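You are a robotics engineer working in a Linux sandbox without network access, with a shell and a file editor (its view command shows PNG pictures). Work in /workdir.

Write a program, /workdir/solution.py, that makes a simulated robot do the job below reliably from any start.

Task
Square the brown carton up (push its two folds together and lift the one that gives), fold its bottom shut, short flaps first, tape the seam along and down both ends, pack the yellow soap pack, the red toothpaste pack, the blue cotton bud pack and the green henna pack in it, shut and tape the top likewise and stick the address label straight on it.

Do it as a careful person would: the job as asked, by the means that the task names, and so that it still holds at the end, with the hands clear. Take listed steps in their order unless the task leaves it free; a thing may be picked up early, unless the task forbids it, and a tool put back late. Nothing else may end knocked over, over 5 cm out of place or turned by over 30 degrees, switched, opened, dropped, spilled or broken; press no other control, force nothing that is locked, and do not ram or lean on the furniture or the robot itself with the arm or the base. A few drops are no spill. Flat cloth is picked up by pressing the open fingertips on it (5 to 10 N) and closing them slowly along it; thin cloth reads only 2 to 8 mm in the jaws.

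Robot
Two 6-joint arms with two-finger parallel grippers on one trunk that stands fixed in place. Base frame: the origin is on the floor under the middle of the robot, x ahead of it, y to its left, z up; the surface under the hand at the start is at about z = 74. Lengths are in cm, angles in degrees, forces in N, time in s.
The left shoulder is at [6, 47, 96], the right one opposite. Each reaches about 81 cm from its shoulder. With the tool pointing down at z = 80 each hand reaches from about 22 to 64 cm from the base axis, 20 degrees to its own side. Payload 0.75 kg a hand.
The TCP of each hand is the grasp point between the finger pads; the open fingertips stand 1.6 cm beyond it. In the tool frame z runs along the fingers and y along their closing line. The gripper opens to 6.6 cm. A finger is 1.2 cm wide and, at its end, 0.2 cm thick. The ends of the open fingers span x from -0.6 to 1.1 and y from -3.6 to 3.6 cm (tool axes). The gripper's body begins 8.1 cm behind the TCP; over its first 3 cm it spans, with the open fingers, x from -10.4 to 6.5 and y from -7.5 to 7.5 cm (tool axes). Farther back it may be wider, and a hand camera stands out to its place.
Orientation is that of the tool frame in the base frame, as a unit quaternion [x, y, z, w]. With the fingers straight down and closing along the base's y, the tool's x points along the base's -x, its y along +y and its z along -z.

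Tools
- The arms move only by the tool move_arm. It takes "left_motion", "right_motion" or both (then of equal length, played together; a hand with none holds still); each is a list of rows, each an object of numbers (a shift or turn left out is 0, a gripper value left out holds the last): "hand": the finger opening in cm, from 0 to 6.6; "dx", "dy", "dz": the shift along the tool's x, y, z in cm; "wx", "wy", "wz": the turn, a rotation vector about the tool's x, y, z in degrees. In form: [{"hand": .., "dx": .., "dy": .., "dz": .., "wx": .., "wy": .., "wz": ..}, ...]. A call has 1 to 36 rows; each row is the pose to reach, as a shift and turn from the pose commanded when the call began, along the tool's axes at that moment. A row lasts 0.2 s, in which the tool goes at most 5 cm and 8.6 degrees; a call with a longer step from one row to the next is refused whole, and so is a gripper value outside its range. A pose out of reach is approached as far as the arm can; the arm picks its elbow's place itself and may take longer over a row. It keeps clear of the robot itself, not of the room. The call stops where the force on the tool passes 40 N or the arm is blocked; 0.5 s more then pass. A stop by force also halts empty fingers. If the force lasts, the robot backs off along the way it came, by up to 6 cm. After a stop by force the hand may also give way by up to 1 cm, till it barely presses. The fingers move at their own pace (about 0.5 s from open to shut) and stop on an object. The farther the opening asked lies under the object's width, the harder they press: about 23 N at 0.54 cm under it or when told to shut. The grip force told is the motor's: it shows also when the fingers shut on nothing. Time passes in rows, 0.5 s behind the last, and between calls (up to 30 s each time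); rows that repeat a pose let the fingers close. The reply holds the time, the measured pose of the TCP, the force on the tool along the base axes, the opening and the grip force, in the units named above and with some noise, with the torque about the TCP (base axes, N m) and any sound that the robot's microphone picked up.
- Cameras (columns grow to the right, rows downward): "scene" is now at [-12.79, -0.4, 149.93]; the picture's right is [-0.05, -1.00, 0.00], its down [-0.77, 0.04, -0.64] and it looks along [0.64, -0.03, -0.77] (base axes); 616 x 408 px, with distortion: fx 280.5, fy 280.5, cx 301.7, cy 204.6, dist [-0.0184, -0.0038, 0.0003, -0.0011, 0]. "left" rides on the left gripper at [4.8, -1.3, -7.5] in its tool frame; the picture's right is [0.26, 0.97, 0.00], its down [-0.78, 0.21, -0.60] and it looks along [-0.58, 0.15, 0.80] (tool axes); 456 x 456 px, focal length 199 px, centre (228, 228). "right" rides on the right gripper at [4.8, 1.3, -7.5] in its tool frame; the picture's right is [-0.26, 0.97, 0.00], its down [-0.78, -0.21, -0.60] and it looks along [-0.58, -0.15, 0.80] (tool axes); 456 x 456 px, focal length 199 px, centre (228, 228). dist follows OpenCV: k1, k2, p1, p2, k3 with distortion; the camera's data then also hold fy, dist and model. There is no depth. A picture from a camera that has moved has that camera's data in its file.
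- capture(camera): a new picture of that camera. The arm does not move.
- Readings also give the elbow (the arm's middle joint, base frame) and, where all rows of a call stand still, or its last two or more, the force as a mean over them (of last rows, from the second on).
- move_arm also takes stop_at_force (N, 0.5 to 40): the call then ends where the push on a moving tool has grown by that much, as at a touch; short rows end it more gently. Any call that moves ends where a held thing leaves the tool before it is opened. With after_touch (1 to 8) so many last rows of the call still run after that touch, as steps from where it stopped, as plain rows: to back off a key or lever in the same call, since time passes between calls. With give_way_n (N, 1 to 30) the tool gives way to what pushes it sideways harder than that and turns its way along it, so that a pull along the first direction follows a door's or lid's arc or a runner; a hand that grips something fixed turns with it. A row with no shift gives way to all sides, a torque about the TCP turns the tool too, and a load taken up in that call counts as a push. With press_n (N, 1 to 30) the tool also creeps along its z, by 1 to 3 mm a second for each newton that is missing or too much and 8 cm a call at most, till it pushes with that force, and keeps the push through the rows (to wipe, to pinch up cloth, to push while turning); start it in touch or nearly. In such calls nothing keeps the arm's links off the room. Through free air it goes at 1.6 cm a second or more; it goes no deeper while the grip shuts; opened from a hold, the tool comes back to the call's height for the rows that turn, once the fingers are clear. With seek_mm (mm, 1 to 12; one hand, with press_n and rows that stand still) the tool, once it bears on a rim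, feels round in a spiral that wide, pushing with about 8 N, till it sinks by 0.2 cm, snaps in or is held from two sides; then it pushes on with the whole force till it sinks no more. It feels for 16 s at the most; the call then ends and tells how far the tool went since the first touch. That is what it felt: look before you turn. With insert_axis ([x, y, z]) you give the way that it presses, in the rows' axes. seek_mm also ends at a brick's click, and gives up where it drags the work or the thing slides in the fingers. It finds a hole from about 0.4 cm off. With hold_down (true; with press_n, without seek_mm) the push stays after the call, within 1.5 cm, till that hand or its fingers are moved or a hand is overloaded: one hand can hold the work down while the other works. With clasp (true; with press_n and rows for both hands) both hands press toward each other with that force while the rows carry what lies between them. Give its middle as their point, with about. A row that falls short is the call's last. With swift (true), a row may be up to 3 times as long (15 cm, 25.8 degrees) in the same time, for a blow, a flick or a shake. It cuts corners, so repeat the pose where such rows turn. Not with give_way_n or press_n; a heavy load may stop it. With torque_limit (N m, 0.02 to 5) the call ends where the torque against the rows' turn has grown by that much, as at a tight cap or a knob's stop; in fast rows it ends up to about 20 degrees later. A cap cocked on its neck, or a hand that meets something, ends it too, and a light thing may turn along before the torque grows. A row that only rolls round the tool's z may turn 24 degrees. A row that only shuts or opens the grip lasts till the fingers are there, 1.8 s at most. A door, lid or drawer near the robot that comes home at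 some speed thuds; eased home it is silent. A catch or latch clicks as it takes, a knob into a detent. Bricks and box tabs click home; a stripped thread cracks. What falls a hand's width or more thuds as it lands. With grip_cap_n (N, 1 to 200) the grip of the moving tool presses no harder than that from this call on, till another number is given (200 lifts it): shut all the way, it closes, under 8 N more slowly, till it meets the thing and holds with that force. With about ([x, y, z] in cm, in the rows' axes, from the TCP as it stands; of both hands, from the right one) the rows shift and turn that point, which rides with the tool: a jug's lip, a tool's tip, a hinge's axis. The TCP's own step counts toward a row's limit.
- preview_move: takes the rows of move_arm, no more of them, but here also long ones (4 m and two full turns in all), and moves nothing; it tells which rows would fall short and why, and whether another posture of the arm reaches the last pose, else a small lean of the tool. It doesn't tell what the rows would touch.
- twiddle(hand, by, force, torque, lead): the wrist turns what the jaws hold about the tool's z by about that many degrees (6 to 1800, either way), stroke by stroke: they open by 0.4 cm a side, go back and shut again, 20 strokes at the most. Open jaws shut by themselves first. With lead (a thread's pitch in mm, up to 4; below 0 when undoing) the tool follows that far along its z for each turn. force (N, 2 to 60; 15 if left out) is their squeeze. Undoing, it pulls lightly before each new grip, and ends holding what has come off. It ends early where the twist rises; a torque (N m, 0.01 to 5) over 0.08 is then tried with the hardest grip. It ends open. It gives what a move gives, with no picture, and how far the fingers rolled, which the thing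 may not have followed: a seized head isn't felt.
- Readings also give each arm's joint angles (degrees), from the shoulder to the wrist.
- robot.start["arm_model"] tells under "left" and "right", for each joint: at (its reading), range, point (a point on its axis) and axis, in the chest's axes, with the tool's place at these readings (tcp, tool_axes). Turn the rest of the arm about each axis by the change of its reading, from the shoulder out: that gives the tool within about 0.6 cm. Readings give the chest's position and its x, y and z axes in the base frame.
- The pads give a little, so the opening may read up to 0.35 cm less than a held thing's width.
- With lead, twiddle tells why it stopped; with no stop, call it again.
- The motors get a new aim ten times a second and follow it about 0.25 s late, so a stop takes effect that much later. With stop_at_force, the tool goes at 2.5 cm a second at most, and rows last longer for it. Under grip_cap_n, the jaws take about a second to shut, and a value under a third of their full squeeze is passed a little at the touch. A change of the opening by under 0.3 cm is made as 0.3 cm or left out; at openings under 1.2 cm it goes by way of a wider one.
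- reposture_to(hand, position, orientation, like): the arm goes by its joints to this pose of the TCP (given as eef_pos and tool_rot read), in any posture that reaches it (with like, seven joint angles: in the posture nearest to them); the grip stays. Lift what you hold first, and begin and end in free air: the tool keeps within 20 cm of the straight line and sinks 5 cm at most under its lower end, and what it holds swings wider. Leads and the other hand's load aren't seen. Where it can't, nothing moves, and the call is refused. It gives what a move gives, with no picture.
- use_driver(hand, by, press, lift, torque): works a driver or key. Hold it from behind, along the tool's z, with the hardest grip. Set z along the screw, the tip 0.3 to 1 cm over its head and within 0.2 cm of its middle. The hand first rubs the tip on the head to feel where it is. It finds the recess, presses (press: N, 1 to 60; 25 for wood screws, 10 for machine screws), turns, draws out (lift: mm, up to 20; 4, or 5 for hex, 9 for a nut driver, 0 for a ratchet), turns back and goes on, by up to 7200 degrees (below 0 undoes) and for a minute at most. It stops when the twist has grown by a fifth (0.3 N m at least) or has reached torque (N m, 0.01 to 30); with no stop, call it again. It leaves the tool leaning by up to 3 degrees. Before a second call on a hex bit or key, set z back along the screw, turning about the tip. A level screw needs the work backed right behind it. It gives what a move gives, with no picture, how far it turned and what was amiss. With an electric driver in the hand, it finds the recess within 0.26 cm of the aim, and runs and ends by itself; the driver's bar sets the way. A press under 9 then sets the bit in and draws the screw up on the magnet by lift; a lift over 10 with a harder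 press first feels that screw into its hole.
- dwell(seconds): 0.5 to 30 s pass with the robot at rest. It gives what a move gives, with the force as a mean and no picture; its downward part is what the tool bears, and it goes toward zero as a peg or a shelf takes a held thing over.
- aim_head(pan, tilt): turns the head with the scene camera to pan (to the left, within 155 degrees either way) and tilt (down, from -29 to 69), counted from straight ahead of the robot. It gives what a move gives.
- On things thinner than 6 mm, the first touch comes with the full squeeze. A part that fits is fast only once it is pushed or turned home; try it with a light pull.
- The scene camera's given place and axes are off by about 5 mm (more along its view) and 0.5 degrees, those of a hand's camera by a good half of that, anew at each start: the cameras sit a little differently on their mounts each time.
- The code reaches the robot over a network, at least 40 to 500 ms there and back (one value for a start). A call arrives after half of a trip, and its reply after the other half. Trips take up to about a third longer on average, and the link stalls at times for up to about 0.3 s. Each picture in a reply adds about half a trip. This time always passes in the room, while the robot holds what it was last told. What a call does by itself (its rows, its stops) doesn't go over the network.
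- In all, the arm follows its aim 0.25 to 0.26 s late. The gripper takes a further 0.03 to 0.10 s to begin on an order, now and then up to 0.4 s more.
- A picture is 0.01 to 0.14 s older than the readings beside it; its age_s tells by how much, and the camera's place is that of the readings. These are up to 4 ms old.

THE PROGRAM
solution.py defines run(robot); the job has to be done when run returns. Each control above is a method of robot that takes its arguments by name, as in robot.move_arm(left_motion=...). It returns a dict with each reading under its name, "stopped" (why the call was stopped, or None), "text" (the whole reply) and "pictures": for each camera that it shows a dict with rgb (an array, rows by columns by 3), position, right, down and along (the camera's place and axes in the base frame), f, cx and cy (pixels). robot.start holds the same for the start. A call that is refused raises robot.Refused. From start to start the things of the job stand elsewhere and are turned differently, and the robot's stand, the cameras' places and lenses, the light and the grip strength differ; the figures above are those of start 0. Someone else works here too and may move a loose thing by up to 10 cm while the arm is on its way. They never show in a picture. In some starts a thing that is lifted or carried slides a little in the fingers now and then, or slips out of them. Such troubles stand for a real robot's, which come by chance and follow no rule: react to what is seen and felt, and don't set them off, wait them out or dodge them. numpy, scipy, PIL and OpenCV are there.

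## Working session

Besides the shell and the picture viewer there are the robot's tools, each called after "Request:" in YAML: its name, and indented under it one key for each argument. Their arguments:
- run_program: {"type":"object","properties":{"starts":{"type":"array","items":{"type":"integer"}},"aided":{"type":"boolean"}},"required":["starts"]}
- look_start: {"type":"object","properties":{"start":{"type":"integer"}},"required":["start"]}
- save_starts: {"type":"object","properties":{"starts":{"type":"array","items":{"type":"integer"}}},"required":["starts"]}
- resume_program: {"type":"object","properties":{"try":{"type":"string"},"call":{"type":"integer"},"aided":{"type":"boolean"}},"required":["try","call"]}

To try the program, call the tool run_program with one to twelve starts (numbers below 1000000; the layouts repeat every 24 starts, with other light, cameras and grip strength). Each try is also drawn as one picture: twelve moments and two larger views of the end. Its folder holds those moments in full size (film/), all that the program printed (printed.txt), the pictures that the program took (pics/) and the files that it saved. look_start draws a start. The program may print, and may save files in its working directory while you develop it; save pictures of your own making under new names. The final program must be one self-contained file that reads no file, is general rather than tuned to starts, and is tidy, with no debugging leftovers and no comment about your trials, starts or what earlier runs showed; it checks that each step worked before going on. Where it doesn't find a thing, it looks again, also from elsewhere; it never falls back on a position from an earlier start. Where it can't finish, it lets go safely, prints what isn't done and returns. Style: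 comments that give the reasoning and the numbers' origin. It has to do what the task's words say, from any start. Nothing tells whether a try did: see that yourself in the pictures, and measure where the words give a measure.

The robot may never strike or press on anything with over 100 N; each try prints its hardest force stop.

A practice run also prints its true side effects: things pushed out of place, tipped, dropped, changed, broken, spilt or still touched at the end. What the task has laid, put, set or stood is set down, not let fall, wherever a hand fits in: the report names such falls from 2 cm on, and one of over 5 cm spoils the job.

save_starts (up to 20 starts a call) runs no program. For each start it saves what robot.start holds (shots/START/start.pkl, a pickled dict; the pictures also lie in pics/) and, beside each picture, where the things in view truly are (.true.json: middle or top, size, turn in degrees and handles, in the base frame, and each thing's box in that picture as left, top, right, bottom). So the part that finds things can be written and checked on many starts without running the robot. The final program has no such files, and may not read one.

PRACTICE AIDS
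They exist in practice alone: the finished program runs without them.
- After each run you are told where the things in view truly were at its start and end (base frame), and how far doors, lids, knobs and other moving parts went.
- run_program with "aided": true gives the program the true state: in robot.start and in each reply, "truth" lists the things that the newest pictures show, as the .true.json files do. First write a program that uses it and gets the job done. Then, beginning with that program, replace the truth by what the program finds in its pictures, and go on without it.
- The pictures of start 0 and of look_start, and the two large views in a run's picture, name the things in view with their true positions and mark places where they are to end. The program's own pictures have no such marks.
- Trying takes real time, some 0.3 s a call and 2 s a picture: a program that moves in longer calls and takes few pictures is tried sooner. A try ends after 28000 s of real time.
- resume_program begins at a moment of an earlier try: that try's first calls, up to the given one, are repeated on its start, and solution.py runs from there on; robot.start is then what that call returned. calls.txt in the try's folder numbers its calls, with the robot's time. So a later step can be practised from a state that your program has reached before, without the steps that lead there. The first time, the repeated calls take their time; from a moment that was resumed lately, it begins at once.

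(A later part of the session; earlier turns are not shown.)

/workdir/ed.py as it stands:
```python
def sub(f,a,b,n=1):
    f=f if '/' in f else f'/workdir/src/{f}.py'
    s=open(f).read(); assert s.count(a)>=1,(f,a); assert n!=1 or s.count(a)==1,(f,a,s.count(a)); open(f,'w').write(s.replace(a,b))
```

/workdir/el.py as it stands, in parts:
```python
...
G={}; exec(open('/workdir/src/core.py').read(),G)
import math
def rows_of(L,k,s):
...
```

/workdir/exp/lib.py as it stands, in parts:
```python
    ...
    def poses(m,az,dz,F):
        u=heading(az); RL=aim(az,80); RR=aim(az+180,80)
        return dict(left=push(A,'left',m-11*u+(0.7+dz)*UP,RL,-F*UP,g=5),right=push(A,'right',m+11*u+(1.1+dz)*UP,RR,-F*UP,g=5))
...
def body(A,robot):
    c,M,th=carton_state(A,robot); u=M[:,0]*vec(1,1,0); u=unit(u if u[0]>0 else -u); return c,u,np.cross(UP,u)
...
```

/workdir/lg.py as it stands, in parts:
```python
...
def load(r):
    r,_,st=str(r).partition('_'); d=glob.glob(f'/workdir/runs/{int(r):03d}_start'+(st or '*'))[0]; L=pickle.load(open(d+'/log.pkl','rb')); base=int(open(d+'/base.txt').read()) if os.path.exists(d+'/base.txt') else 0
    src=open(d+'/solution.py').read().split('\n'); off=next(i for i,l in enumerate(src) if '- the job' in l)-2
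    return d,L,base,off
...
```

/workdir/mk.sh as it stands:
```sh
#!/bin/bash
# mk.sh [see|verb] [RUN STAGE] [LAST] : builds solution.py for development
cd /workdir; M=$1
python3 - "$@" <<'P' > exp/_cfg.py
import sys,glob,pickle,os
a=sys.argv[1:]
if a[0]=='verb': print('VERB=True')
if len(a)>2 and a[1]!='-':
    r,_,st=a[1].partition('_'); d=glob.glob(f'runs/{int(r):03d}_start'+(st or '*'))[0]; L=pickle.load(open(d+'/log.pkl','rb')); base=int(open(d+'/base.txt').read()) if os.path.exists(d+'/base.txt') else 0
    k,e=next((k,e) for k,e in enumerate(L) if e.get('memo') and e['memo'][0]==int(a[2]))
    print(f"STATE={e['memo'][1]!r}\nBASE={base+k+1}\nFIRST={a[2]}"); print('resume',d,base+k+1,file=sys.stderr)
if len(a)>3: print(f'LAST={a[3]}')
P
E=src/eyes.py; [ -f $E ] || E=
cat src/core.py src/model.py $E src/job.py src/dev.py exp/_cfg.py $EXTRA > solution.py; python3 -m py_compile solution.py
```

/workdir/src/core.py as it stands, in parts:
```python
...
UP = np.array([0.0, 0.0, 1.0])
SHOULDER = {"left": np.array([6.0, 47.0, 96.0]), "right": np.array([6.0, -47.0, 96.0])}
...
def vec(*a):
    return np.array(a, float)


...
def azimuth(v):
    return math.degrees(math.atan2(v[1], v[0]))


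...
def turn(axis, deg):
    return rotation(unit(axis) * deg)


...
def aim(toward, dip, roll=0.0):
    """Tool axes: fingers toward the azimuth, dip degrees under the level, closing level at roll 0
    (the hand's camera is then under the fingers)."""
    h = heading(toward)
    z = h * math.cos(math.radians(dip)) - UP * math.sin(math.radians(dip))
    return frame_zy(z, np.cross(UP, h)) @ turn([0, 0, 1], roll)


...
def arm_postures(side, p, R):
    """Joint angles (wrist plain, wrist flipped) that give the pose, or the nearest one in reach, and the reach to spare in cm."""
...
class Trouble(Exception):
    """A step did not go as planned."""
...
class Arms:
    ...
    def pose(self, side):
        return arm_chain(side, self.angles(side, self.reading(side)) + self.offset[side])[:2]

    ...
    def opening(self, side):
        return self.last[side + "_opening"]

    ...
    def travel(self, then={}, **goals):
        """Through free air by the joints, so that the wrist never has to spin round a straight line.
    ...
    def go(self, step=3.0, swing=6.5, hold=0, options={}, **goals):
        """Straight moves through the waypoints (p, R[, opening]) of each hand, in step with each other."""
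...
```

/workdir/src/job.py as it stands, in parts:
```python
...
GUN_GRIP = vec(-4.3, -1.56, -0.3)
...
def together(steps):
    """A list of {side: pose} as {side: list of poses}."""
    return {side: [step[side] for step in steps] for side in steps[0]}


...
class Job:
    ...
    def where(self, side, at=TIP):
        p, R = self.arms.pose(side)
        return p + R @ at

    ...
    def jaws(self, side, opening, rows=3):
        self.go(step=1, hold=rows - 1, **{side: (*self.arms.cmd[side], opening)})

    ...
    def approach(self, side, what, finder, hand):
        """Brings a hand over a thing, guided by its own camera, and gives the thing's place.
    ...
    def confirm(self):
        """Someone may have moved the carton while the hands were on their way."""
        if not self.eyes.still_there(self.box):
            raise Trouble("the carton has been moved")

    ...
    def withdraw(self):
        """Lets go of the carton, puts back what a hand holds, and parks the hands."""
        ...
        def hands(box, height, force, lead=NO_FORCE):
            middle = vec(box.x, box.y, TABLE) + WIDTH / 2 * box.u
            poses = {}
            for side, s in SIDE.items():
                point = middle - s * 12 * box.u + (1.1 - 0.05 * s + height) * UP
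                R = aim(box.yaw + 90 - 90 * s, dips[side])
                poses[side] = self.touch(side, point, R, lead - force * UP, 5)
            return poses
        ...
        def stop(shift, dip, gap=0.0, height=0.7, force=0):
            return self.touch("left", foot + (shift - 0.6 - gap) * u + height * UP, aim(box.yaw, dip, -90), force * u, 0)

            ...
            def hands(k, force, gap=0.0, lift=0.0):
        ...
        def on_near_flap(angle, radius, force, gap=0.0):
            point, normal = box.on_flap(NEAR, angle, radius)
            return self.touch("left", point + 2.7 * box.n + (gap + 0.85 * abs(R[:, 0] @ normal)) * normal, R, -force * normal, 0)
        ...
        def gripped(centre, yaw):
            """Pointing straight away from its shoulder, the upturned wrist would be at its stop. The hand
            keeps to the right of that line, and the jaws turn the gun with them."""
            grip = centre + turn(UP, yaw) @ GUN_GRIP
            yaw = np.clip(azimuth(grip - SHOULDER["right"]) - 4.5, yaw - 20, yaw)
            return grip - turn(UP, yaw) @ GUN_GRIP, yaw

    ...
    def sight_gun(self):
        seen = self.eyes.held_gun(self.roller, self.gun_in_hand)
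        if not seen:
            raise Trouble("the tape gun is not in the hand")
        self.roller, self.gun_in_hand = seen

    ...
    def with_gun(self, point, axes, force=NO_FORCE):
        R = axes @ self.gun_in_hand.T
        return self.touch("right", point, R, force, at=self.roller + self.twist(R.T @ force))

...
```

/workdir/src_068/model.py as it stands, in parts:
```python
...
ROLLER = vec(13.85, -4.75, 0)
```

```bash
cd /workdir && cat runs/073_start11/printed.txt | cut -c1-700; python3 - <<'P'
from lg import *
for r in ['73_0','73_10','73_11','73_12','73_13','73_14','73_17','73_18','73_19']:
    d,L,base,off=load(r)
    print(r,[(k+1,next(n for n,l in e['stack'] if n not in('g','play','go','travel','call','jaws')),e['stopped'][8:32]) for k,e in enumerate(L) if e.get('stopped')])
P
cat mv.py; python3 mv.py 73
```

```text
#0@0 cal 0.83 #1@44 #2@95 #3@110 #4@123 taping: stopped in row 1 (right hand): the held thing left the tool; the commanded pose is now the measured one
tail ###########.. 1 #5@199 #6@215 #7@320 tail ############# 1 #8@416    upr 42.2,-7.7 y-0 c94 f90/90/90/90 TRUE upr 43.1,-8.1 y0 c90 f90/104/90/90 t0
   upr 42.4,-8.0 y-1 c94 f106/69/116/92 TRUE upr 43.2,-8.2 y0 c90 f90/104/116/90 t0
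label [ 0.2 -3.1 -0.2]
DONE
73_0 [(114, 'step', 'in row 2 (left hand): th'), (332, 'fold_top_short_flaps', 'in row 3 (right hand): t')]
73_10 [(114, 'step', 'in row 1 (left hand): th'), (316, 'fold_top_short_flaps', 'in row 3 (right hand): t')]
73_11 [(114, 'step', 'in row 1 (left hand): th'), (115, 'step', 'in row 1 (left hand): th'), (144, 'take_gun', 'in row 1 (right hand): t'), (340, 'fold_top_short_flaps', 'in row 1 (right hand): t')]
73_12 [(313, 'fold_top_short_flaps', 'in row 1 (right hand): t')]
73_13 [(114, 'step', 'in row 2 (right hand): t')]
73_14 [(114, 'step', 'in row 2 (left hand): th'), (333, 'fold_top_short_flaps', 'in row 3 (right hand): t')]
73_17 [(112, 'step', 'in row 1 (right hand): t'), (322, 'fold_top_short_flaps', 'in row 2 (right hand): t')]
73_18 [(112, 'step', 'in row 1 (right hand): t'), (320, 'fold_top_short_flaps', 'in row 2 (right hand): t'), (387, 'put_gun_back', 'in row 8 (right hand): t'), (392, 'put_gun_back', 'in row 2 (right hand): t')]
73_19 [(114, 'step', 'in row 2 (right hand): t'), (318, 'fold_top_short_flaps', 'in row 3 (right hand): t')]
#!/usr/bin/env python3
"""mv.py RUN : things that moved with no hand near"""
from lg import *
import re
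for d in sorted(glob.glob(f'/workdir/runs/{int(sys.argv[1]):03d}_start*')):
    r=sys.argv[1]+'_'+d.split('start')[-1]; d,L,base,off=load(r); last={}; tips=[]
    for k,e in enumerate(L):
        tips.append([np.array(e[s+'_eef_pos']) for s in('left','right') if s+'_eef_pos' in e])
        for t in e.get('truth',[]):
            n=t['name']
            if 'centre' not in t or n.startswith('brown carton '): continue
            c=np.array(t['centre'])
            if n in last and np.linalg.norm(c-last[n][0])>1:
                k0=last[n][1]; near=min((np.linalg.norm(p-q) for T in tips[max(k0-1,0):k+1] for p in T for q in (c,last[n][0])),default=99)
                if near>(22 if 'carton' in n or 'gun' in n else 12) and not('pack' in n and abs(c[1])<20): print(r,n,k0+1,k+1,last[n][0],c,round(near))
            last[n]=(c,k)
```

```bash
cd /workdir && python3 lg.py 73_11 135 165 r gun | cut -c1-200; python3 - <<'P'
from lg import *
d,L,base,off=load('73_11')
for k in range(141,146): print(k+1,{a:b for a,b in L[k].items() if a.startswith('right') and 'joint' not in a},L[k].get('heard'))
P
```

```text
135 approach:118  r[ 38.4 -33.6  87.9]e[0.5 0.5 0.5]o6.0 C[35.5, -18.1, 86.4]y-30t90 gun[41.5, -33.0, 77.7]y-2.0t0
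136 gun:-54 right C[35.5, -18.1, 86.4]y-30t90 gun[41.5, -33.0, 77.7]y-2.0t0
137 approach:121  r[ 38.4 -34.5  80.6]e[ 0.3 -0.1  0.2]o6.0 C[35.5, -18.1, 86.4]y-30t90 gun[41.5, -33.0, 77.7]y-2.0t0
138 gun:-54 right C[35.5, -18.1, 86.4]y-30t90 gun[41.5, -33.0, 77.7]y-2.0t0
139 approach:124  r[ 38.3 -34.5  79.6]e[ 0.3 -0.1  0.3]o6.0 C[35.5, -18.1, 86.4]y-30t90 gun[41.5, -33.0, 77.7]y-2.0t0
140 approach:125  r[ 38.  -34.5  79.4]e[ 0.1  0.  -0. ]o6.0 C[35.5, -18.1, 86.4]y-30t90 gun[41.5, -33.0, 77.7]y-2.0t0
141 take_gun:530  r[ 38.1 -34.4  76.4]e[0.2 0.1 0. ]o6.0 C[35.5, -18.1, 86.4]y-30t90 gun[41.5, -33.0, 77.7]y-2.0t0
142 take_gun:531  r[ 38.1 -34.3  76.4]e[0.2 0.2 0. ]o2.2 C[35.5, -18.1, 86.4]y-30t90 gun[41.5, -32.9, 77.7]y-3.0t0
143 take_gun:536  r[ 37.8 -34.5  80.2]e[-0.1 -0.1 -0.1]o2.6 C[35.5, -18.1, 86.4]y-30t90 gun[40.3, -33.5, 77.7]y-2.0t0
144 take_gun:537  STOP 1 (right hand): the held thing left the tool; r[ 37.8 -34.6  80.3]e[0. 0. 0.]o0.0 C[35.5, -18.1, 86.4]y-30t90 gun[40.3, -33.5, 77.7]y-2.0t0
145 withdraw:160  l[33.9 -8.  91.8]e[ 0.1 -0.1  0.1]o5.0 r[ 37.8 -34.6  80.3]e[-0. -0. -0.]o0.0 C[35.6, -18.3, 86.4]y-30t90 gun[40.3, -33.5, 77.7]y-2.0t0
146 withdraw:166  l[34.5 -8.3 92.4]e[ 0.6 -0.2  0.6]o5.0 r[ 37.8 -34.6  80.3]e[ 0. -0. -0.]o0.0 C[35.8, -18.6, 86.4]y-30t90 gun[40.3, -33.5, 77.7]y-2.0t0
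147 withdraw:168  l[32.  -2.7 99.3]e[ 0.6 -0.1 -0.4]o5.0 r[ 37.8 -34.6  80.3]e[ 0. -0.  0.]o0.0 C[35.4, -18.3, 86.4]y-31t90 gun[40.3, -33.5, 77.7]y-2.0t0
148 withdraw:169  l[ 40.9  46.1 102.2]e[ 0.5  0.1 -0.2]o5.0 r[ 37.9 -34.6  80.4]e[0.1 0.  0.1]o0.0 C[35.4, -18.3, 86.4]y-31t90 gun[40.3, -33.5, 77.7]y-2.0t0
149 withdraw:166  r[ 37.9 -34.6  80.4]e[ 0.  -0.1  0. ]o0.0 C[35.4, -18.3, 86.4]y-31t90 gun[40.3, -33.5, 77.7]y-2.0t0
150 withdraw:168  r[ 34.9 -38.4  99.6]e[-0.4  0.1 -0.4]o0.0 C[35.4, -18.3, 86.4]y-31t90 gun[40.3, -33.5, 77.7]y-2.0t0
151 withdraw:169  r[ 40.3 -45.5 101.9]e[-0.1  0.4 -0.6]o0.0 C[35.4, -18.3, 86.4]y-31t90 gun[40.3, -33.5, 77.7]y-2.0t0
152 carton:-123 scene C[35.4, -18.3, 86.4]y-31t90 gun[40.3, -33.5, 77.7]y-2.0t0
153 hold_fla:508  l[ 32.8  -8.6 102.2]e[-0.8 -0.4  1.1]o6.0 r[ 40.4 -45.5 102. ]e[-0.1  0.4 -0.5]o0.0 C[35.4, -18.3, 86.4]y-31t90
154 hold_fla:509  l[33.6 -7.9 91.6]e[ 0.6 -0.8  3.3]o4.9 r[ 40.4 -45.6 102. ]e[-0.   0.4 -0.4]o0.0 C[35.4, -18.4, 86.4]y-31t90
155 gun:-54 scene C[35.4, -18.4, 86.4]y-31t90
156 approach:118  r[ 37.1 -34.4  87.7]e[0.3 0.2 0.3]o6.0 C[35.4, -18.4, 86.4]y-31t90 gun[40.3, -33.5, 77.7]y-2.0t0
157 gun:-54 right C[35.4, -18.4, 86.4]y-31t90 gun[40.3, -33.5, 77.7]y-2.0t0
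158 approach:121  r[ 36.9 -35.1  80.6]e[ 0.  -0.2  0.2]o6.0 C[35.4, -18.4, 86.4]y-31t90 gun[40.3, -33.5, 77.7]y-2.0t0
159 gun:-54 right C[35.4, -18.4, 86.4]y-31t90 gun[40.3, -33.5, 77.7]y-2.0t0
160 approach:124  r[ 36.8 -35.1  79.5]e[-0.  -0.2  0.1]o6.0 C[35.4, -18.4, 86.4]y-31t90 gun[40.3, -33.5, 77.7]y-2.0t0
161 approach:125  r[ 36.8 -35.   79.4]e[-0.  -0.1 -0. ]o6.0 C[35.4, -18.4, 86.4]y-31t90 gun[40.3, -33.5, 77.7]y-2.0t0
162 take_gun:530  r[ 36.9 -34.7  76.4]e[0.1 0.1 0. ]o6.0 C[35.4, -18.4, 86.4]y-31t90 gun[40.3, -33.5, 77.7]y-2.0t0
163 take_gun:531  r[ 37.  -34.7  76.3]e[ 0.1  0.1 -0.1]o2.2 C[35.4, -18.4, 86.4]y-31t90 gun[40.4, -33.4, 77.7]y-2.0t0
164 take_gun:536  r[ 36.6 -35.1  80. ]e[-0.3 -0.2 -0.4]o2.2 C[35.4, -18.4, 86.4]y-31t90 gun[40.0, -33.7, 81.2]y-2.0t3
165 take_gun:537  r[ 36.5 -35.   90.9]e[-0.3 -0.1 -0.4]o2.2 C[35.4, -18.4, 86.4]y-31t90 gun[40.0, -33.6, 91.7]y-2.0t10
142 {'right_eef_pos': [36.71, -32.73, 77.22], 'right_tool_rot': [0.933, 0.033, 0.359, -0.001], 'right_force': [-3.6, -3.9, 8.7], 'right_mean force': [-3.96, -3.74, 8.15], 'right_wrist_torque': [0.02, 0.58, 0.13], 'right_opening': 2.18, 'right_finger_force': 33.3, 'right_elbow': [19.19, -36.61, 121.59]} None
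143 {'right_eef_pos': [36.53, -33.02, 81.2], 'right_tool_rot': [0.934, 0.035, 0.356, 0.0], 'right_force': [4.2, 4.2, -9.3], 'right_wrist_torque': [-0.11, -0.34, -0.01], 'right_opening': 2.62, 'right_finger_force': 0.1, 'right_elbow': [15.2, -39.8, 124.3]} None
144 {'right_eef_pos': [36.51, -33.09, 81.25], 'right_tool_rot': [0.934, 0.035, 0.356, 0.002], 'right_force': [0.4, 0.6, -3.4], 'right_wrist_torque': [-0.13, -0.34, -0.09], 'right_opening': 0.0, 'right_finger_force': 25.8, 'right_elbow': [15.08, -39.9, 124.3]} None
145 {'right_eef_pos': [36.51, -33.12, 81.24], 'right_tool_rot': [0.934, 0.035, 0.355, 0.003], 'right_force': [-2.9, -3.3, -2.7], 'right_wrist_torque': [0.01, 0.06, 0.08], 'right_opening': 0.0, 'right_finger_force': 26.0, 'right_elbow': [15.08, -39.9, 124.3]} None
146 {'right_eef_pos': [36.53, -33.11, 81.25], 'right_tool_rot': [0.934, 0.034, 0.355, 0.003], 'right_force': [-2.2, -0.8, -1.9], 'right_mean force': [-2.52, -1.8, -1.87], 'right_wrist_torque': [-0.04, 0.02, 0.01], 'right_opening': 0.0, 'right_finger_force': 25.8, 'right_elbow': [15.08, -39.9, 124.3]} None
```

```bash
cd /workdir && cp -r src src_073
python3 - <<'P'
from ed import sub
sub('job','''def gun_axes(along, pitch):''','''def upturned_heading(yaw, poses):
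    """With the hand upside down and pointing straight away from its shoulder, the right wrist is at its stop.
    Gives the heading nearest to yaw, and right of it, at which poses(heading) leave the wrist 8 degrees."""
    return next((h for h in yaw - np.arange(20)
                 if all(-167 < arm_postures("right", *pose[:2])[0][0][3] < 0 for pose in poses(h))), yaw - 20)


def gun_axes(along, pitch):''')
sub('job','''        def gripped(centre, yaw):
            """Pointing straight away from its shoulder, the upturned wrist would be at its stop. The hand
            keeps to the right of that line, and the jaws turn the gun with them."""
            grip = centre + turn(UP, yaw) @ GUN_GRIP
            yaw = np.clip(azimuth(grip - SHOULDER["right"]) - 4.5, yaw - 20, yaw)
            return grip - turn(UP, yaw) @ GUN_GRIP, yaw

        def hand(place, height):
            centre, yaw = gripped(*place)
            return centre + turn(UP, yaw) @ GUN_GRIP + height * UP, aim(yaw, 48, 180), 6

        for attempt in range(3):
            place = self.approach("right", "tape gun", self.eyes.gun, hand)
            self.gun_home = self.gun_home or gripped(*place)
''','''        def hand(place, height):
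            centre, yaw = place
            grip = centre + turn(UP, yaw) @ GUN_GRIP
            # Where the hand can't take the gun's heading, the closing jaws turn the gun to theirs.
            yaw = upturned_heading(yaw, lambda h: [(grip, aim(h, 48, 180))])
            return grip + height * UP, aim(yaw, 48, 180), 6

        for attempt in range(3):
            place = self.approach("right", "tape gun", self.eyes.gun, hand)
            self.gun_home = self.gun_home or place
''')
sub('job','''        centre, yaw = self.gun_home
        if self.where("right", self.roller)[1] > centre[1] + 8:
            # Round by the carton's right, for the gun swings low on the direct way.
            box = self.box
            self.travel(right=self.with_gun(box.top + 12 * UP - 12 * box.n - 4 * box.u, gun_axes(box.yaw + 180, 65)))
        axes = turn(UP, yaw)
        place = centre + axes @ ROLLER
        self.travel(right=self.with_gun(place + 13 * UP, axes))
        self.sight_gun()
        # Nearer than 35 cm, the hand's cameras would meet the robot's own body.
        place[0] += max(0, 35.2 - self.with_gun(place, axes)[0][0])
        self.go(step=1.5, right=[self.with_gun(place + up * UP, axes) for up in (11, 3)])
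        self.arms.go(step=0.7, right=self.with_gun(place - 0.3 * UP, axes))
        self.arms.loaded = False
''','''        def lying(yaw, height):
            p, R, _ = self.with_gun(centre + turn(UP, yaw) @ ROLLER + height * UP, turn(UP, yaw))
            # Nearer than 35 cm, the hand's cameras would meet the robot's own body.
            return vec(max(p[0], 35.2), p[1], p[2]), R

        def over_home(height):
            return lying(upturned_heading(yaw, lambda h: [lying(h, 0), lying(h, 11)]), height)

        box, (centre, yaw) = self.box, self.gun_home
        if self.where("right", self.roller)[1] > centre[1] + 8:
            # By way of the carton's top: the gun swings low on the direct way, and the elbow swings wide on a nearer one.
            self.travel(right=self.with_gun(box.top + 15 * UP - 3 * box.n + 3 * box.u, gun_axes(box.yaw + 180, 70)))
        self.travel(right=over_home(13))
        self.sight_gun()
        self.go(step=1.5, right=[over_home(11), over_home(3)])
        self.arms.go(step=0.7, right=over_home(-0.3))
        self.arms.loaded = False
''')
sub('job','''    def withdraw(self):
        """Lets go of the carton, puts back what a hand holds, and parks the hands."""
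        gun, pack = self.gun_home and self.arms.opening("right") > 1.5, self.pack_home and self.arms.opening("left") > 2.5
        self.arms.loaded = bool(gun or pack)
        if gun:''','''    def withdraw(self):
        for attempt in range(3):
            try:
                return self.clear_hands()
            except Trouble as trouble:
                print(f"withdrawing: {trouble}")
        raise Trouble("the hands can't get clear")

    def clear_hands(self):
        """Lets go of the carton, puts back what a hand holds, and parks the hands."""
        gun = self.arms.loaded and not self.pack_home and self.arms.opening("right") > 1.5
        pack = self.pack_home and self.arms.opening("left") > 2.5
        self.arms.loaded = bool(gun or pack)
        if gun:''')
sub('job','''        self.arms.loaded = False
        self.jaws("left", 6.6)
        self.go(left=(p + 12 * UP, R))''','''        self.arms.loaded, self.pack_home = False, None
        self.jaws("left", 6.6)
        self.go(left=(p + 12 * UP, R))''')
sub('job','''        self.travel(left=hand(9, 0, 6))
        self.go(step=1, left=[hand(4, 0, 6)''','''        self.travel(left=hand(9, 0, 6))
        self.confirm()
        self.go(step=1, left=[hand(4, 0, 6)''')
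sub('job','''        self.travel(then=way, **back(5, 10))
        self.go(**together([back(4, 0), near]))''','''        self.travel(then=way, **back(5, 10))
        if len(sides) == 2:
            self.confirm()
        self.go(**together([back(4, 0), near]))''')
sub('job','''        self.travel(left=on_near_flap(0, 9, 0, 5), right=far_hand(6, 9, 6.6))
''','''        self.travel(left=on_near_flap(0, 9, 0, 5), right=far_hand(6, 9, 6.6))
        self.confirm()
''')
sub('eyes','''        self.count = count
''','')
sub('dev',"print('   gun not in hand',s.count)","print('   gun not in hand')")
sub('dev',"print('   roller',r[0],s.count)","print('   roller',r[0])")
P
cat > src/run.py <<'P'


def run(robot):
    job = Job(robot)
    steps = job.steps()
    for k, (_, step) in enumerate(steps):
        try:
            step()
        except Trouble as trouble:
            print(f"Giving up: {trouble}. Not done: {', '.join(what for what, _ in steps[k:])}.")
            with suppress(Trouble):
                job.withdraw()
            return
    print("The carton is packed, taped and labelled.")
P
sed -i 's/^import math$/import math\nfrom contextlib import suppress/' src/core.py
cat dry2.py | head -70; ./mk.sh see; for s in 13 18 11 4; do timeout 300 python3 -W ignore dry2.py $s 4 2>&1 | tail -4 | cut -c1-300 & done; wait
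```

```text
#!/usr/bin/env python3
"""dry2.py START [first last] : whole job on a kinematic stand-in; reports reach, joint margins, near misses"""
import sys,pickle,glob,json,numpy as np,math,linecache
from scipy.spatial.transform import Rotation as Rot
from dry import hand_points
G={}; exec(compile(open('/workdir/solution.py').read(),'solution.py','exec'),G); G['FAKE']=True
globals().update({k:G[k] for k in 'vec Carton LYING INVERTED UPRIGHT turn UP aim ROLLER arm_postures JOINT_LO JOINT_HI angle_between FULL PACKS wrap heading'.split()})
S=int(sys.argv[1]); T={}
for f in glob.glob(f'/workdir/shots/{S}/pics/*.true.json'):
    d=json.load(open(f)); d=d if isinstance(d,list) else d.get('things',d)
    for t in d: T[t['name']]=t
lab=T['address label']; gy=lab['yaw']+90
GUN=(vec(*lab['centre'])+turn(UP,gy)@vec(-3.2,13.8,-4.6),gy)
OFF,H=vec(12.5,3.5,14.2),aim(0,38,180).T
GP=np.array([(3.6+5.3*G['cos'](a),1+5.3*G['sin'](a),z) for a in range(0,360,20) for z in (-2.9,2.9)]+[(x,y,z) for x in (-15,-11,-7) for y in (-2.9,-.7) for z in (-1.5,1.5)]+[(x,y,z) for x in (4,7,10,13) for y in (-4.6,-3,-0.7) for z in (-2.9,2.9)])
class DryEyes:
    def __init__(s,arms): G['Eyes0'].__init__(s,arms)
    def table_edge(s):
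        b=T.get('beige parts board',dict(centre=[48.8,25.8],yaw=90)); e=b['centre'][0]-(21.5 if abs(b['yaw'])>45 else 12)
        F.boxes['leaflet']=(vec(e+49,3,88),(3,20,15),turn([0,1,0],17)); s.edge=e; return e
    def flat_carton(s):
        s.table_edge(); t=T.get('brown carton',dict(centre=[45,4],yaw=-90)); return s.carton(Carton(LYING,*t['centre'][:2],t['yaw'],2))
    def carton(s,b,*a): F.box=b; return b
    def gun(s,near=None): return GUN
    def held_gun(s,*a): F.carry=OFF+(GP-ROLLER)@H.T; return OFF,H
    def pack(s,n,near=None):
        t=T[FULL[n]]; F.width=PACKS[n][1]
        if near: F.boxes.pop(n[:4],0)
        return vec(*t['centre']),wrap(t['yaw']+30,180)-30,PACKS[n][:3]
    def taped(s,b): return min(b.flaps)>85
    def label_on(s,b): return (b.top,b.yaw) if getattr(s,'n',0) is 1 else None
    def held_label(s,*a): s.n=1; return True
    def label(s,near=None): return vec(*lab['centre']),gy
    def __getattr__(s,n):
        if n=='KEEP' or n.startswith('__'): raise AttributeError
        return lambda *a,**k: True
class Fake:
    class Refused(Exception): pass
    def __init__(s):
        s.start=pickle.load(open(f'/workdir/shots/{S}/start.pkl','rb')); s.t=0; s.box=None; s.carry=None; s.width=0
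        s.cmd={k:(vec(*s.start[k+'_eef_pos']),Rot.from_quat(s.start[k+'_tool_rot']).as_matrix()) for k in('left','right')}
        s.q={k:np.delete(np.array(s.start[k+'_joint angles']),2) for k in s.cmd}; s.g={k:6.6 for k in s.cmd}
        I=np.eye(3); R=turn(UP,gy)
        s.boxes=dict(table=(vec(0,0,64),(200,200,10),I),platform=(vec(0,0,73),(17,60,10),I),roll=(GUN[0]+R@vec(3.6,1,0),(5,5,2.9),R),handle=(GUN[0]+R@vec(-9,-1.8,0),(6.5,1.2,1.5),R),feeder=(vec(*lab['centre'])+R@vec(3,0,-4),(5.5,5,4),R))
        for n,f in FULL.items(): t=T[f]; s.boxes[n[:4]]=(vec(*t['centre']),np.array(t['size'])/2,turn(UP,t['yaw']))
    def reply(s):
        r=dict(stopped=None,t=s.t)
        for k,(p,R) in s.cmd.items():
            r[k+'_eef_pos']=list(p); r[k+'_tool_rot']=list(Rot.from_matrix(R).as_quat()); r[k+'_joint angles']=list(np.insert(s.q[k],2,0)); r[k+'_opening']=max(s.g[k],s.width if k=='left' else 2.1)
        r['heard']='rip snap'
        return r
    def dwell(s,seconds): return s.reply()
    def aim_head(s,**k): return s.reply()
    def reposture_to(s,hand,position,orientation,like):
        q=np.delete(np.array(like),2); print(f'      repost {hand} dq={np.round(q-s.q[hand])} {s.at()[0]}')
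        s.cmd[hand]=(np.array(position),Rot.from_quat(orientation).as_matrix()); s.q[hand]=q; s.t+=3; return s.reply()
    def at(s):
        fr=sys._getframe(2); st=[]
        while fr: st.append((fr.f_code.co_name,fr.f_lineno)); fr=fr.f_back
        free=any(n=='travel' for n,_ in st); n,l=next((n,l) for n,l in st if n not in('g','play','go','travel','repost','park','settle','move_arm','reposture_to','call'))
        return f"{n}:{l-OFFSET}{'T' if free else ''}",free
    def move_arm(s,**kw):
        out=[]; clouds={}; where,free=s.at()
        n=max(len(v) for k,v in kw.items() if k.endswith('_motion')); s.t+=0.2*n+1
        boxes=dict(s.boxes); pan=s.box.panels() if s.box else []
        for k in s.cmd:
            rows=kw.get(k+'_motion'); p0,R0=s.cmd[k]
            HP=lambda: np.r_[hand_points(s.g[k]),s.carry if k=='right' and s.carry is not None else np.zeros((0,3))]
            if not rows: clouds[k]=[p0+HP()@R0.T]*n; continue
            spare=99; marg=999; pitch=999; jump=0; low={}; clouds[k]=[]; pp,RR=p0,R0
   jaws:98 r table=0.1 handle=0.6
   put_gun_back:595 r handle=0.8
DONE
time 385.79999999999995
   jaws:98 r table=-0.4 handle=-0.0
   put_gun_back:595 r table=0.5 handle=0.2
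DONE
time 386.19999999999993
   jaws:98 r table=0.1 handle=0.5
   put_gun_back:595 r handle=0.8
DONE
time 381.19999999999993
   jaws:98 r table=-0.4 handle=0.2
   put_gun_back:595 r table=0.5
DONE
time 376.0
```

Request:
run_program:
  starts: [13,18,25,26,27,30,35,39,28,40,31,32]
  aided: true

```text
start 13: the program ran to its end; ended at 1126 s after 448 calls; force stops 0; side effects: none; picture: runs/074_start13/film.png
truly, at the start (base frame, cm): brown carton middle [41.3, 5.4, 74.2], turned -84.0 degrees; yellow soap pack middle [29.8, 25.4, 76.4], turned 2.0 degrees; brown carton inside top [37.1, 4.9, 81.8], turned -84.0 degrees; red toothpaste pack middle [31.8, 34.5, 76.4], turned 2.0 degrees; blue cotton bud pack middle [47.0, 35.0, 76.6], turned 2.0 degrees; green henna pack middle [44.8, 25.9, 76.5], turned 2.0 degrees; address label middle [48.9, -46.7, 82.3], turned -76.0 degrees; brown carton back bottom flap middle [34.3, -10.5, 75.1], turned to 0.0 degrees (shut 90.0, open 0.0); brown carton back wall middle [42.9, -9.5, 75.1], turned to 178.0 degrees (shut 90.0, open 0.0); brown carton front bottom flap middle [32.7, 4.4, 74.2], turned to 0.0 degrees (shut 90.0, open 0.0); brown carton left bottom flap middle [32.7, 7.9, 74.8], turned to 0.0 degrees (shut 90.0, open 0.0); brown carton left wall middle [40.9, 8.9, 74.8], turned to 2.0 degrees (shut 90.0, open 0.0); brown carton back top flap middle [51.5, -8.6, 75.1], turned to 0.0 degrees (shut 90.0, open 0.0); brown carton front top flap middle [49.8, 6.3, 74.2], turned to 0.0 degrees (shut 90.0, open 0.0); brown carton left top flap middle [49.1, 9.8, 74.8], turned to 0.0 degrees (shut 90.0, open 0.0); beige parts board middle [38.2, 29.7, 74.4], turned -88.0 degrees
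truly, at the end (base frame, cm): brown carton middle [42.7, -15.5, 79.0], turned -179.0 degrees; yellow soap pack middle [41.1, -4.8, 76.2], turned -2.0 degrees; red toothpaste pack middle [40.7, -11.7, 76.3], turned 1.0 degrees; blue cotton bud pack middle [40.6, -4.5, 79.6], turned 1.0 degrees; green henna pack middle [40.5, -11.5, 79.6], turned 1.0 degrees; address label middle [42.7, -11.1, 84.0], turned -90.0 degrees; red tape gun middle [42.3, -34.1, 77.7], turned 7.0 degrees; label feeder middle [51.4, -46.0, 78.5], turned -76.0 degrees; black parts board middle [43.8, -40.7, 74.4], turned -76.0 degrees; brown carton front top flap middle [42.7, -11.7, 83.8], turned to 90.3 degrees (shut 90.0, open 0.0); beige parts board middle [38.2, 29.7, 74.4], turned -88.0 degrees; yellow t-shirt middle [61.9, 51.2, 77.4], its own corners (two of the hem, then the upper outer ends) [[57.9, 49.0, 74.5], [61.6, 48.8, 74.6], [68.2, 43.3, 74.5], [61.7, 57.3, 77.8]], the middle of its top edge [66.5, 53.5, 74.6], 19% lying open; white wash tub middle [61.8, 50.0, 78.0], turned -90.0 degrees; brown carton right top flap middle [35.1, -7.8, 83.4], turned to 90.0 degrees (shut 90.0, open 0.0); brown carton left top flap middle [49.9, -7.8, 82.6], turned to 102.8 degrees (shut 90.0, open 0.0); brown carton front bottom flap middle [42.7, -11.7, 74.2], turned to 90.0 degrees (shut 90.0, open 0.0)
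truly, parts that move: brown carton back bottom flap turns from 90 (shut) to 0 (open) degrees: 0 at the start, 0 to 91.1 on the way, 90 at the end; brown carton back wall turns from 90 (shut) to 0 (open) degrees: 178 at the start, 45 to 178 on the way, 91.7 at the end; brown carton front bottom flap turns from 90 (shut) to 0 (open) degrees: 0 at the start, 0 to 91 on the way, 90 at the end; brown carton left bottom flap turns from 90 (shut) to 0 (open) degrees: 0 at the start, 0 to 172 on the way, 89.7 at the end; brown carton left wall turns from 90 (shut) to 0 (open) degrees: 2 at the start, 2 to 135 on the way, 88.3 at the end; brown carton back top flap turns from 90 (shut) to 0 (open) degrees: 0 at the start, -101 to 90.7 on the way, 90.2 at the end; brown carton front top flap turns from 90 (shut) to 0 (open) degrees: 0 at the start, -101.3 to 91.4 on the way, 90.3 at the end; brown carton left top flap turns from 90 (shut) to 0 (open) degrees: 0 at the start, 0 to 172 on the way, 102.8 at the end
#0@0 cal 0.88 #1@44 #2@94 #3@109 #4@123 tail ###########.. 1 #5@183 #6@199 #7@315 tail ############# 1 #8@410 label [ 0.2 -3.7 -0.8]
DONE

start 18: the program ran to its end; ended at 988 s after 444 calls; force stops 0; side effects: none; picture: runs/074_start18/film.png
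truly, at the start (base frame, cm): brown carton middle [47.6, 5.7, 74.2], turned -100.0 degrees; yellow soap pack middle [42.6, 25.5, 76.4], turned 1.0 degrees; brown carton inside top [43.4, 6.4, 81.8], turned -100.0 degrees; red toothpaste pack middle [44.8, 34.5, 76.4], turned 1.0 degrees; blue cotton bud pack middle [60.0, 34.7, 76.6], turned 1.0 degrees; green henna pack middle [57.6, 25.7, 76.5], turned 1.0 degrees; address label middle [55.3, -45.7, 82.3], turned -83.0 degrees; brown carton back bottom flap middle [36.4, -7.5, 75.1], turned to 0.0 degrees (shut 90.0, open 0.0); brown carton back wall middle [44.9, -9.1, 75.1], turned to 178.0 degrees (shut 90.0, open 0.0); brown carton front bottom flap middle [39.1, 7.2, 74.2], turned to 0.0 degrees (shut 90.0, open 0.0); brown carton left bottom flap middle [40.1, 10.6, 74.8], turned to 0.0 degrees (shut 90.0, open 0.0); beige parts board middle [51.1, 29.6, 74.4], turned -89.0 degrees; brown carton left wall middle [48.2, 9.1, 74.8], turned to 2.0 degrees (shut 90.0, open 0.0); brown carton back top flap middle [53.3, -10.6, 75.1], turned to 0.0 degrees (shut 90.0, open 0.0); brown carton front top flap middle [56.1, 4.1, 74.2], turned to 0.0 degrees (shut 90.0, open 0.0); brown carton left top flap middle [56.3, 7.6, 74.8], turned to 0.0 degrees (shut 90.0, open 0.0)
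truly, at the end (base frame, cm): brown carton middle [41.1, -16.0, 79.0], turned 177.0 degrees; yellow soap pack middle [39.1, -4.8, 76.2], turned -6.0 degrees; red toothpaste pack middle [38.5, -11.8, 76.3], turned -4.0 degrees; blue cotton bud pack middle [39.5, -3.4, 79.6], turned -5.0 degrees; green henna pack middle [38.9, -11.7, 79.6], turned -4.0 degrees; address label middle [41.3, -11.0, 84.0], turned -92.0 degrees; red tape gun middle [50.7, -31.7, 77.7], turned 8.0 degrees; black parts board middle [51.0, -39.2, 74.4], turned -83.0 degrees; label feeder middle [57.9, -45.4, 78.5], turned -83.0 degrees; brown carton front top flap middle [41.3, -12.2, 83.8], turned to 90.3 degrees (shut 90.0, open 0.0); brown carton left top flap middle [48.7, -8.9, 82.7], turned to 101.4 degrees (shut 90.0, open 0.0); brown carton right top flap middle [33.9, -7.8, 83.4], turned to 90.0 degrees (shut 90.0, open 0.0); beige parts board middle [51.1, 29.6, 74.4], turned -89.0 degrees; brown carton front bottom flap middle [41.3, -12.2, 74.2], turned to 90.0 degrees (shut 90.0, open 0.0); brown carton back top flap middle [41.2, -4.5, 83.8], turned to 90.1 degrees (shut 90.0, open 0.0); brown carton left wall middle [52.4, -8.9, 79.0], turned to 88.0 degrees (shut 90.0, open 0.0)
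truly, parts that move: brown carton back bottom flap turns from 90 (shut) to 0 (open) degrees: 0 at the start, 0 to 90.8 on the way, 90 at the end; brown carton back wall turns from 90 (shut) to 0 (open) degrees: 178 at the start, 45 to 178 on the way, 92 at the end; brown carton front bottom flap turns from 90 (shut) to 0 (open) degrees: 0 at the start, 0 to 90.8 on the way, 90 at the end; brown carton left bottom flap turns from 90 (shut) to 0 (open) degrees: 0 at the start, 0 to 172 on the way, 89.7 at the end; brown carton left wall turns from 90 (shut) to 0 (open) degrees: 2 at the start, 2 to 135 on the way, 88 at the end; brown carton back top flap turns from 90 (shut) to 0 (open) degrees: 0 at the start, -103.8 to 90.5 on the way, 90.1 at the end; brown carton front top flap turns from 90 (shut) to 0 (open) degrees: 0 at the start, -96.8 to 91 on the way, 90.3 at the end; brown carton left top flap turns from 90 (shut) to 0 (open) degrees: 0 at the start, 0 to 169.5 on the way, 101.4 at the end
#0@0 cal 0.85 #1@44 #2@94 #3@109    bot 39.6,-11.5 y-32 c89 f105/106/0/0 TRUE bot 38.1,-11.7 y-32 c90 f105/105/0/1 t0
#4@121    bot 39.8,-11.4 y-33 c89 f95/95/52/56 TRUE bot 38.4,-11.4 y-33 c90 f95/104/54/53 t0
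   bot 39.7,-11.5 y-32 c89 f90/90/90/90 TRUE bot 38.3,-11.7 y-32 c88 f90/106/90/91 t0
tail ############# 1 #5@183 #6@199 #7@305    upr 38.5,-12.0 y-32 c95 f0/0/-53/-51 TRUE upr 37.2,-12.0 y-32 c92 f0/0/-53/-48 t0
   upr 38.5,-12.4 y-33 c94 f90/90/90/90 TRUE upr 37.3,-12.6 y-33 c92 f90/102/90/90 t0
tail ############# 1 #8@405    upr 42.1,-7.9 y-3 c94 f90/90/90/90 TRUE upr 41.2,-8.1 y-3 c90 f90/102/90/90 t0
   address l off [2.  0.3 0. ] -0
   upr 42.3,-7.9 y-2 c94 f106/69/115/92 TRUE upr 41.3,-8.3 y-3 c92 f90/101/90/90 t0
label [ 0.3 -2.8  1.1]
DONE

start 25: the program ran to its end; ended at 1012 s after 434 calls; force stops 0; side effects: none; picture: runs/074_start25/film.png
truly, at the start (base frame, cm): brown carton middle [45.1, 6.3, 74.2], turned -80.0 degrees; yellow soap pack middle [42.9, 26.1, 76.4], turned 0.0 degrees; brown carton inside top [41.0, 5.6, 81.8], turned -80.0 degrees; red toothpaste pack middle [45.2, 35.1, 76.4], turned 0.0 degrees; blue cotton bud pack middle [60.4, 35.2, 76.6], turned 0.0 degrees; green henna pack middle [57.9, 26.2, 76.5], turned 0.0 degrees; address label middle [53.6, -48.1, 82.3], turned -96.0 degrees; brown carton back bottom flap middle [39.2, -9.9, 75.1], turned to 0.0 degrees (shut 90.0, open 0.0); beige parts board middle [51.4, 30.1, 74.4], turned -90.0 degrees; brown carton left wall middle [44.5, 9.8, 74.8], turned to 2.0 degrees (shut 90.0, open 0.0); brown carton front bottom flap middle [36.6, 4.8, 74.2], turned to 0.0 degrees (shut 90.0, open 0.0); brown carton left bottom flap middle [36.4, 8.4, 74.8], turned to 0.0 degrees (shut 90.0, open 0.0); brown carton back wall middle [47.7, -8.5, 75.1], turned to 178.0 degrees (shut 90.0, open 0.0); brown carton left top flap middle [52.7, 11.2, 74.8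], turned to 0.0 degrees (shut 90.0, open 0.0); brown carton front top flap middle [53.6, 7.8, 74.2], turned to 0.0 degrees (shut 90.0, open 0.0); brown carton back top flap middle [56.2, -7.0, 75.1], turned to 0.0 degrees (shut 90.0, open 0.0)
truly, at the end (base frame, cm): brown carton middle [42.0, -15.7, 79.0], turned 179.0 degrees; yellow soap pack middle [39.7, -4.4, 76.2], turned -6.0 degrees; brown carton inside top [42.2, -8.0, 74.8], turned 179.0 degrees; red toothpaste pack middle [38.8, -11.6, 76.3], turned -4.0 degrees; blue cotton bud pack middle [40.6, -3.4, 79.6], turned -6.0 degrees; green henna pack middle [39.4, -11.5, 79.6], turned -4.0 degrees; address label middle [42.2, -11.4, 84.0], turned -91.0 degrees; red tape gun middle [52.4, -34.0, 77.7], turned -5.0 degrees; black parts board middle [50.9, -40.8, 74.4], turned -96.0 degrees; label feeder middle [56.2, -48.4, 78.5], turned -96.0 degrees; brown carton front top flap middle [42.1, -11.9, 83.8], turned to 90.3 degrees (shut 90.0, open 0.0); beige parts board middle [51.4, 30.1, 74.4], turned -90.0 degrees; brown carton right top flap middle [34.7, -7.8, 83.4], turned to 90.0 degrees (shut 90.0, open 0.0); brown carton left top flap middle [49.6, -8.2, 82.5], turned to 104.3 degrees (shut 90.0, open 0.0); brown carton front bottom flap middle [42.1, -11.9, 74.2], turned to 90.0 degrees (shut 90.0, open 0.0); brown carton back top flap middle [42.1, -4.1, 83.8], turned to 90.2 degrees (shut 90.0, open 0.0)
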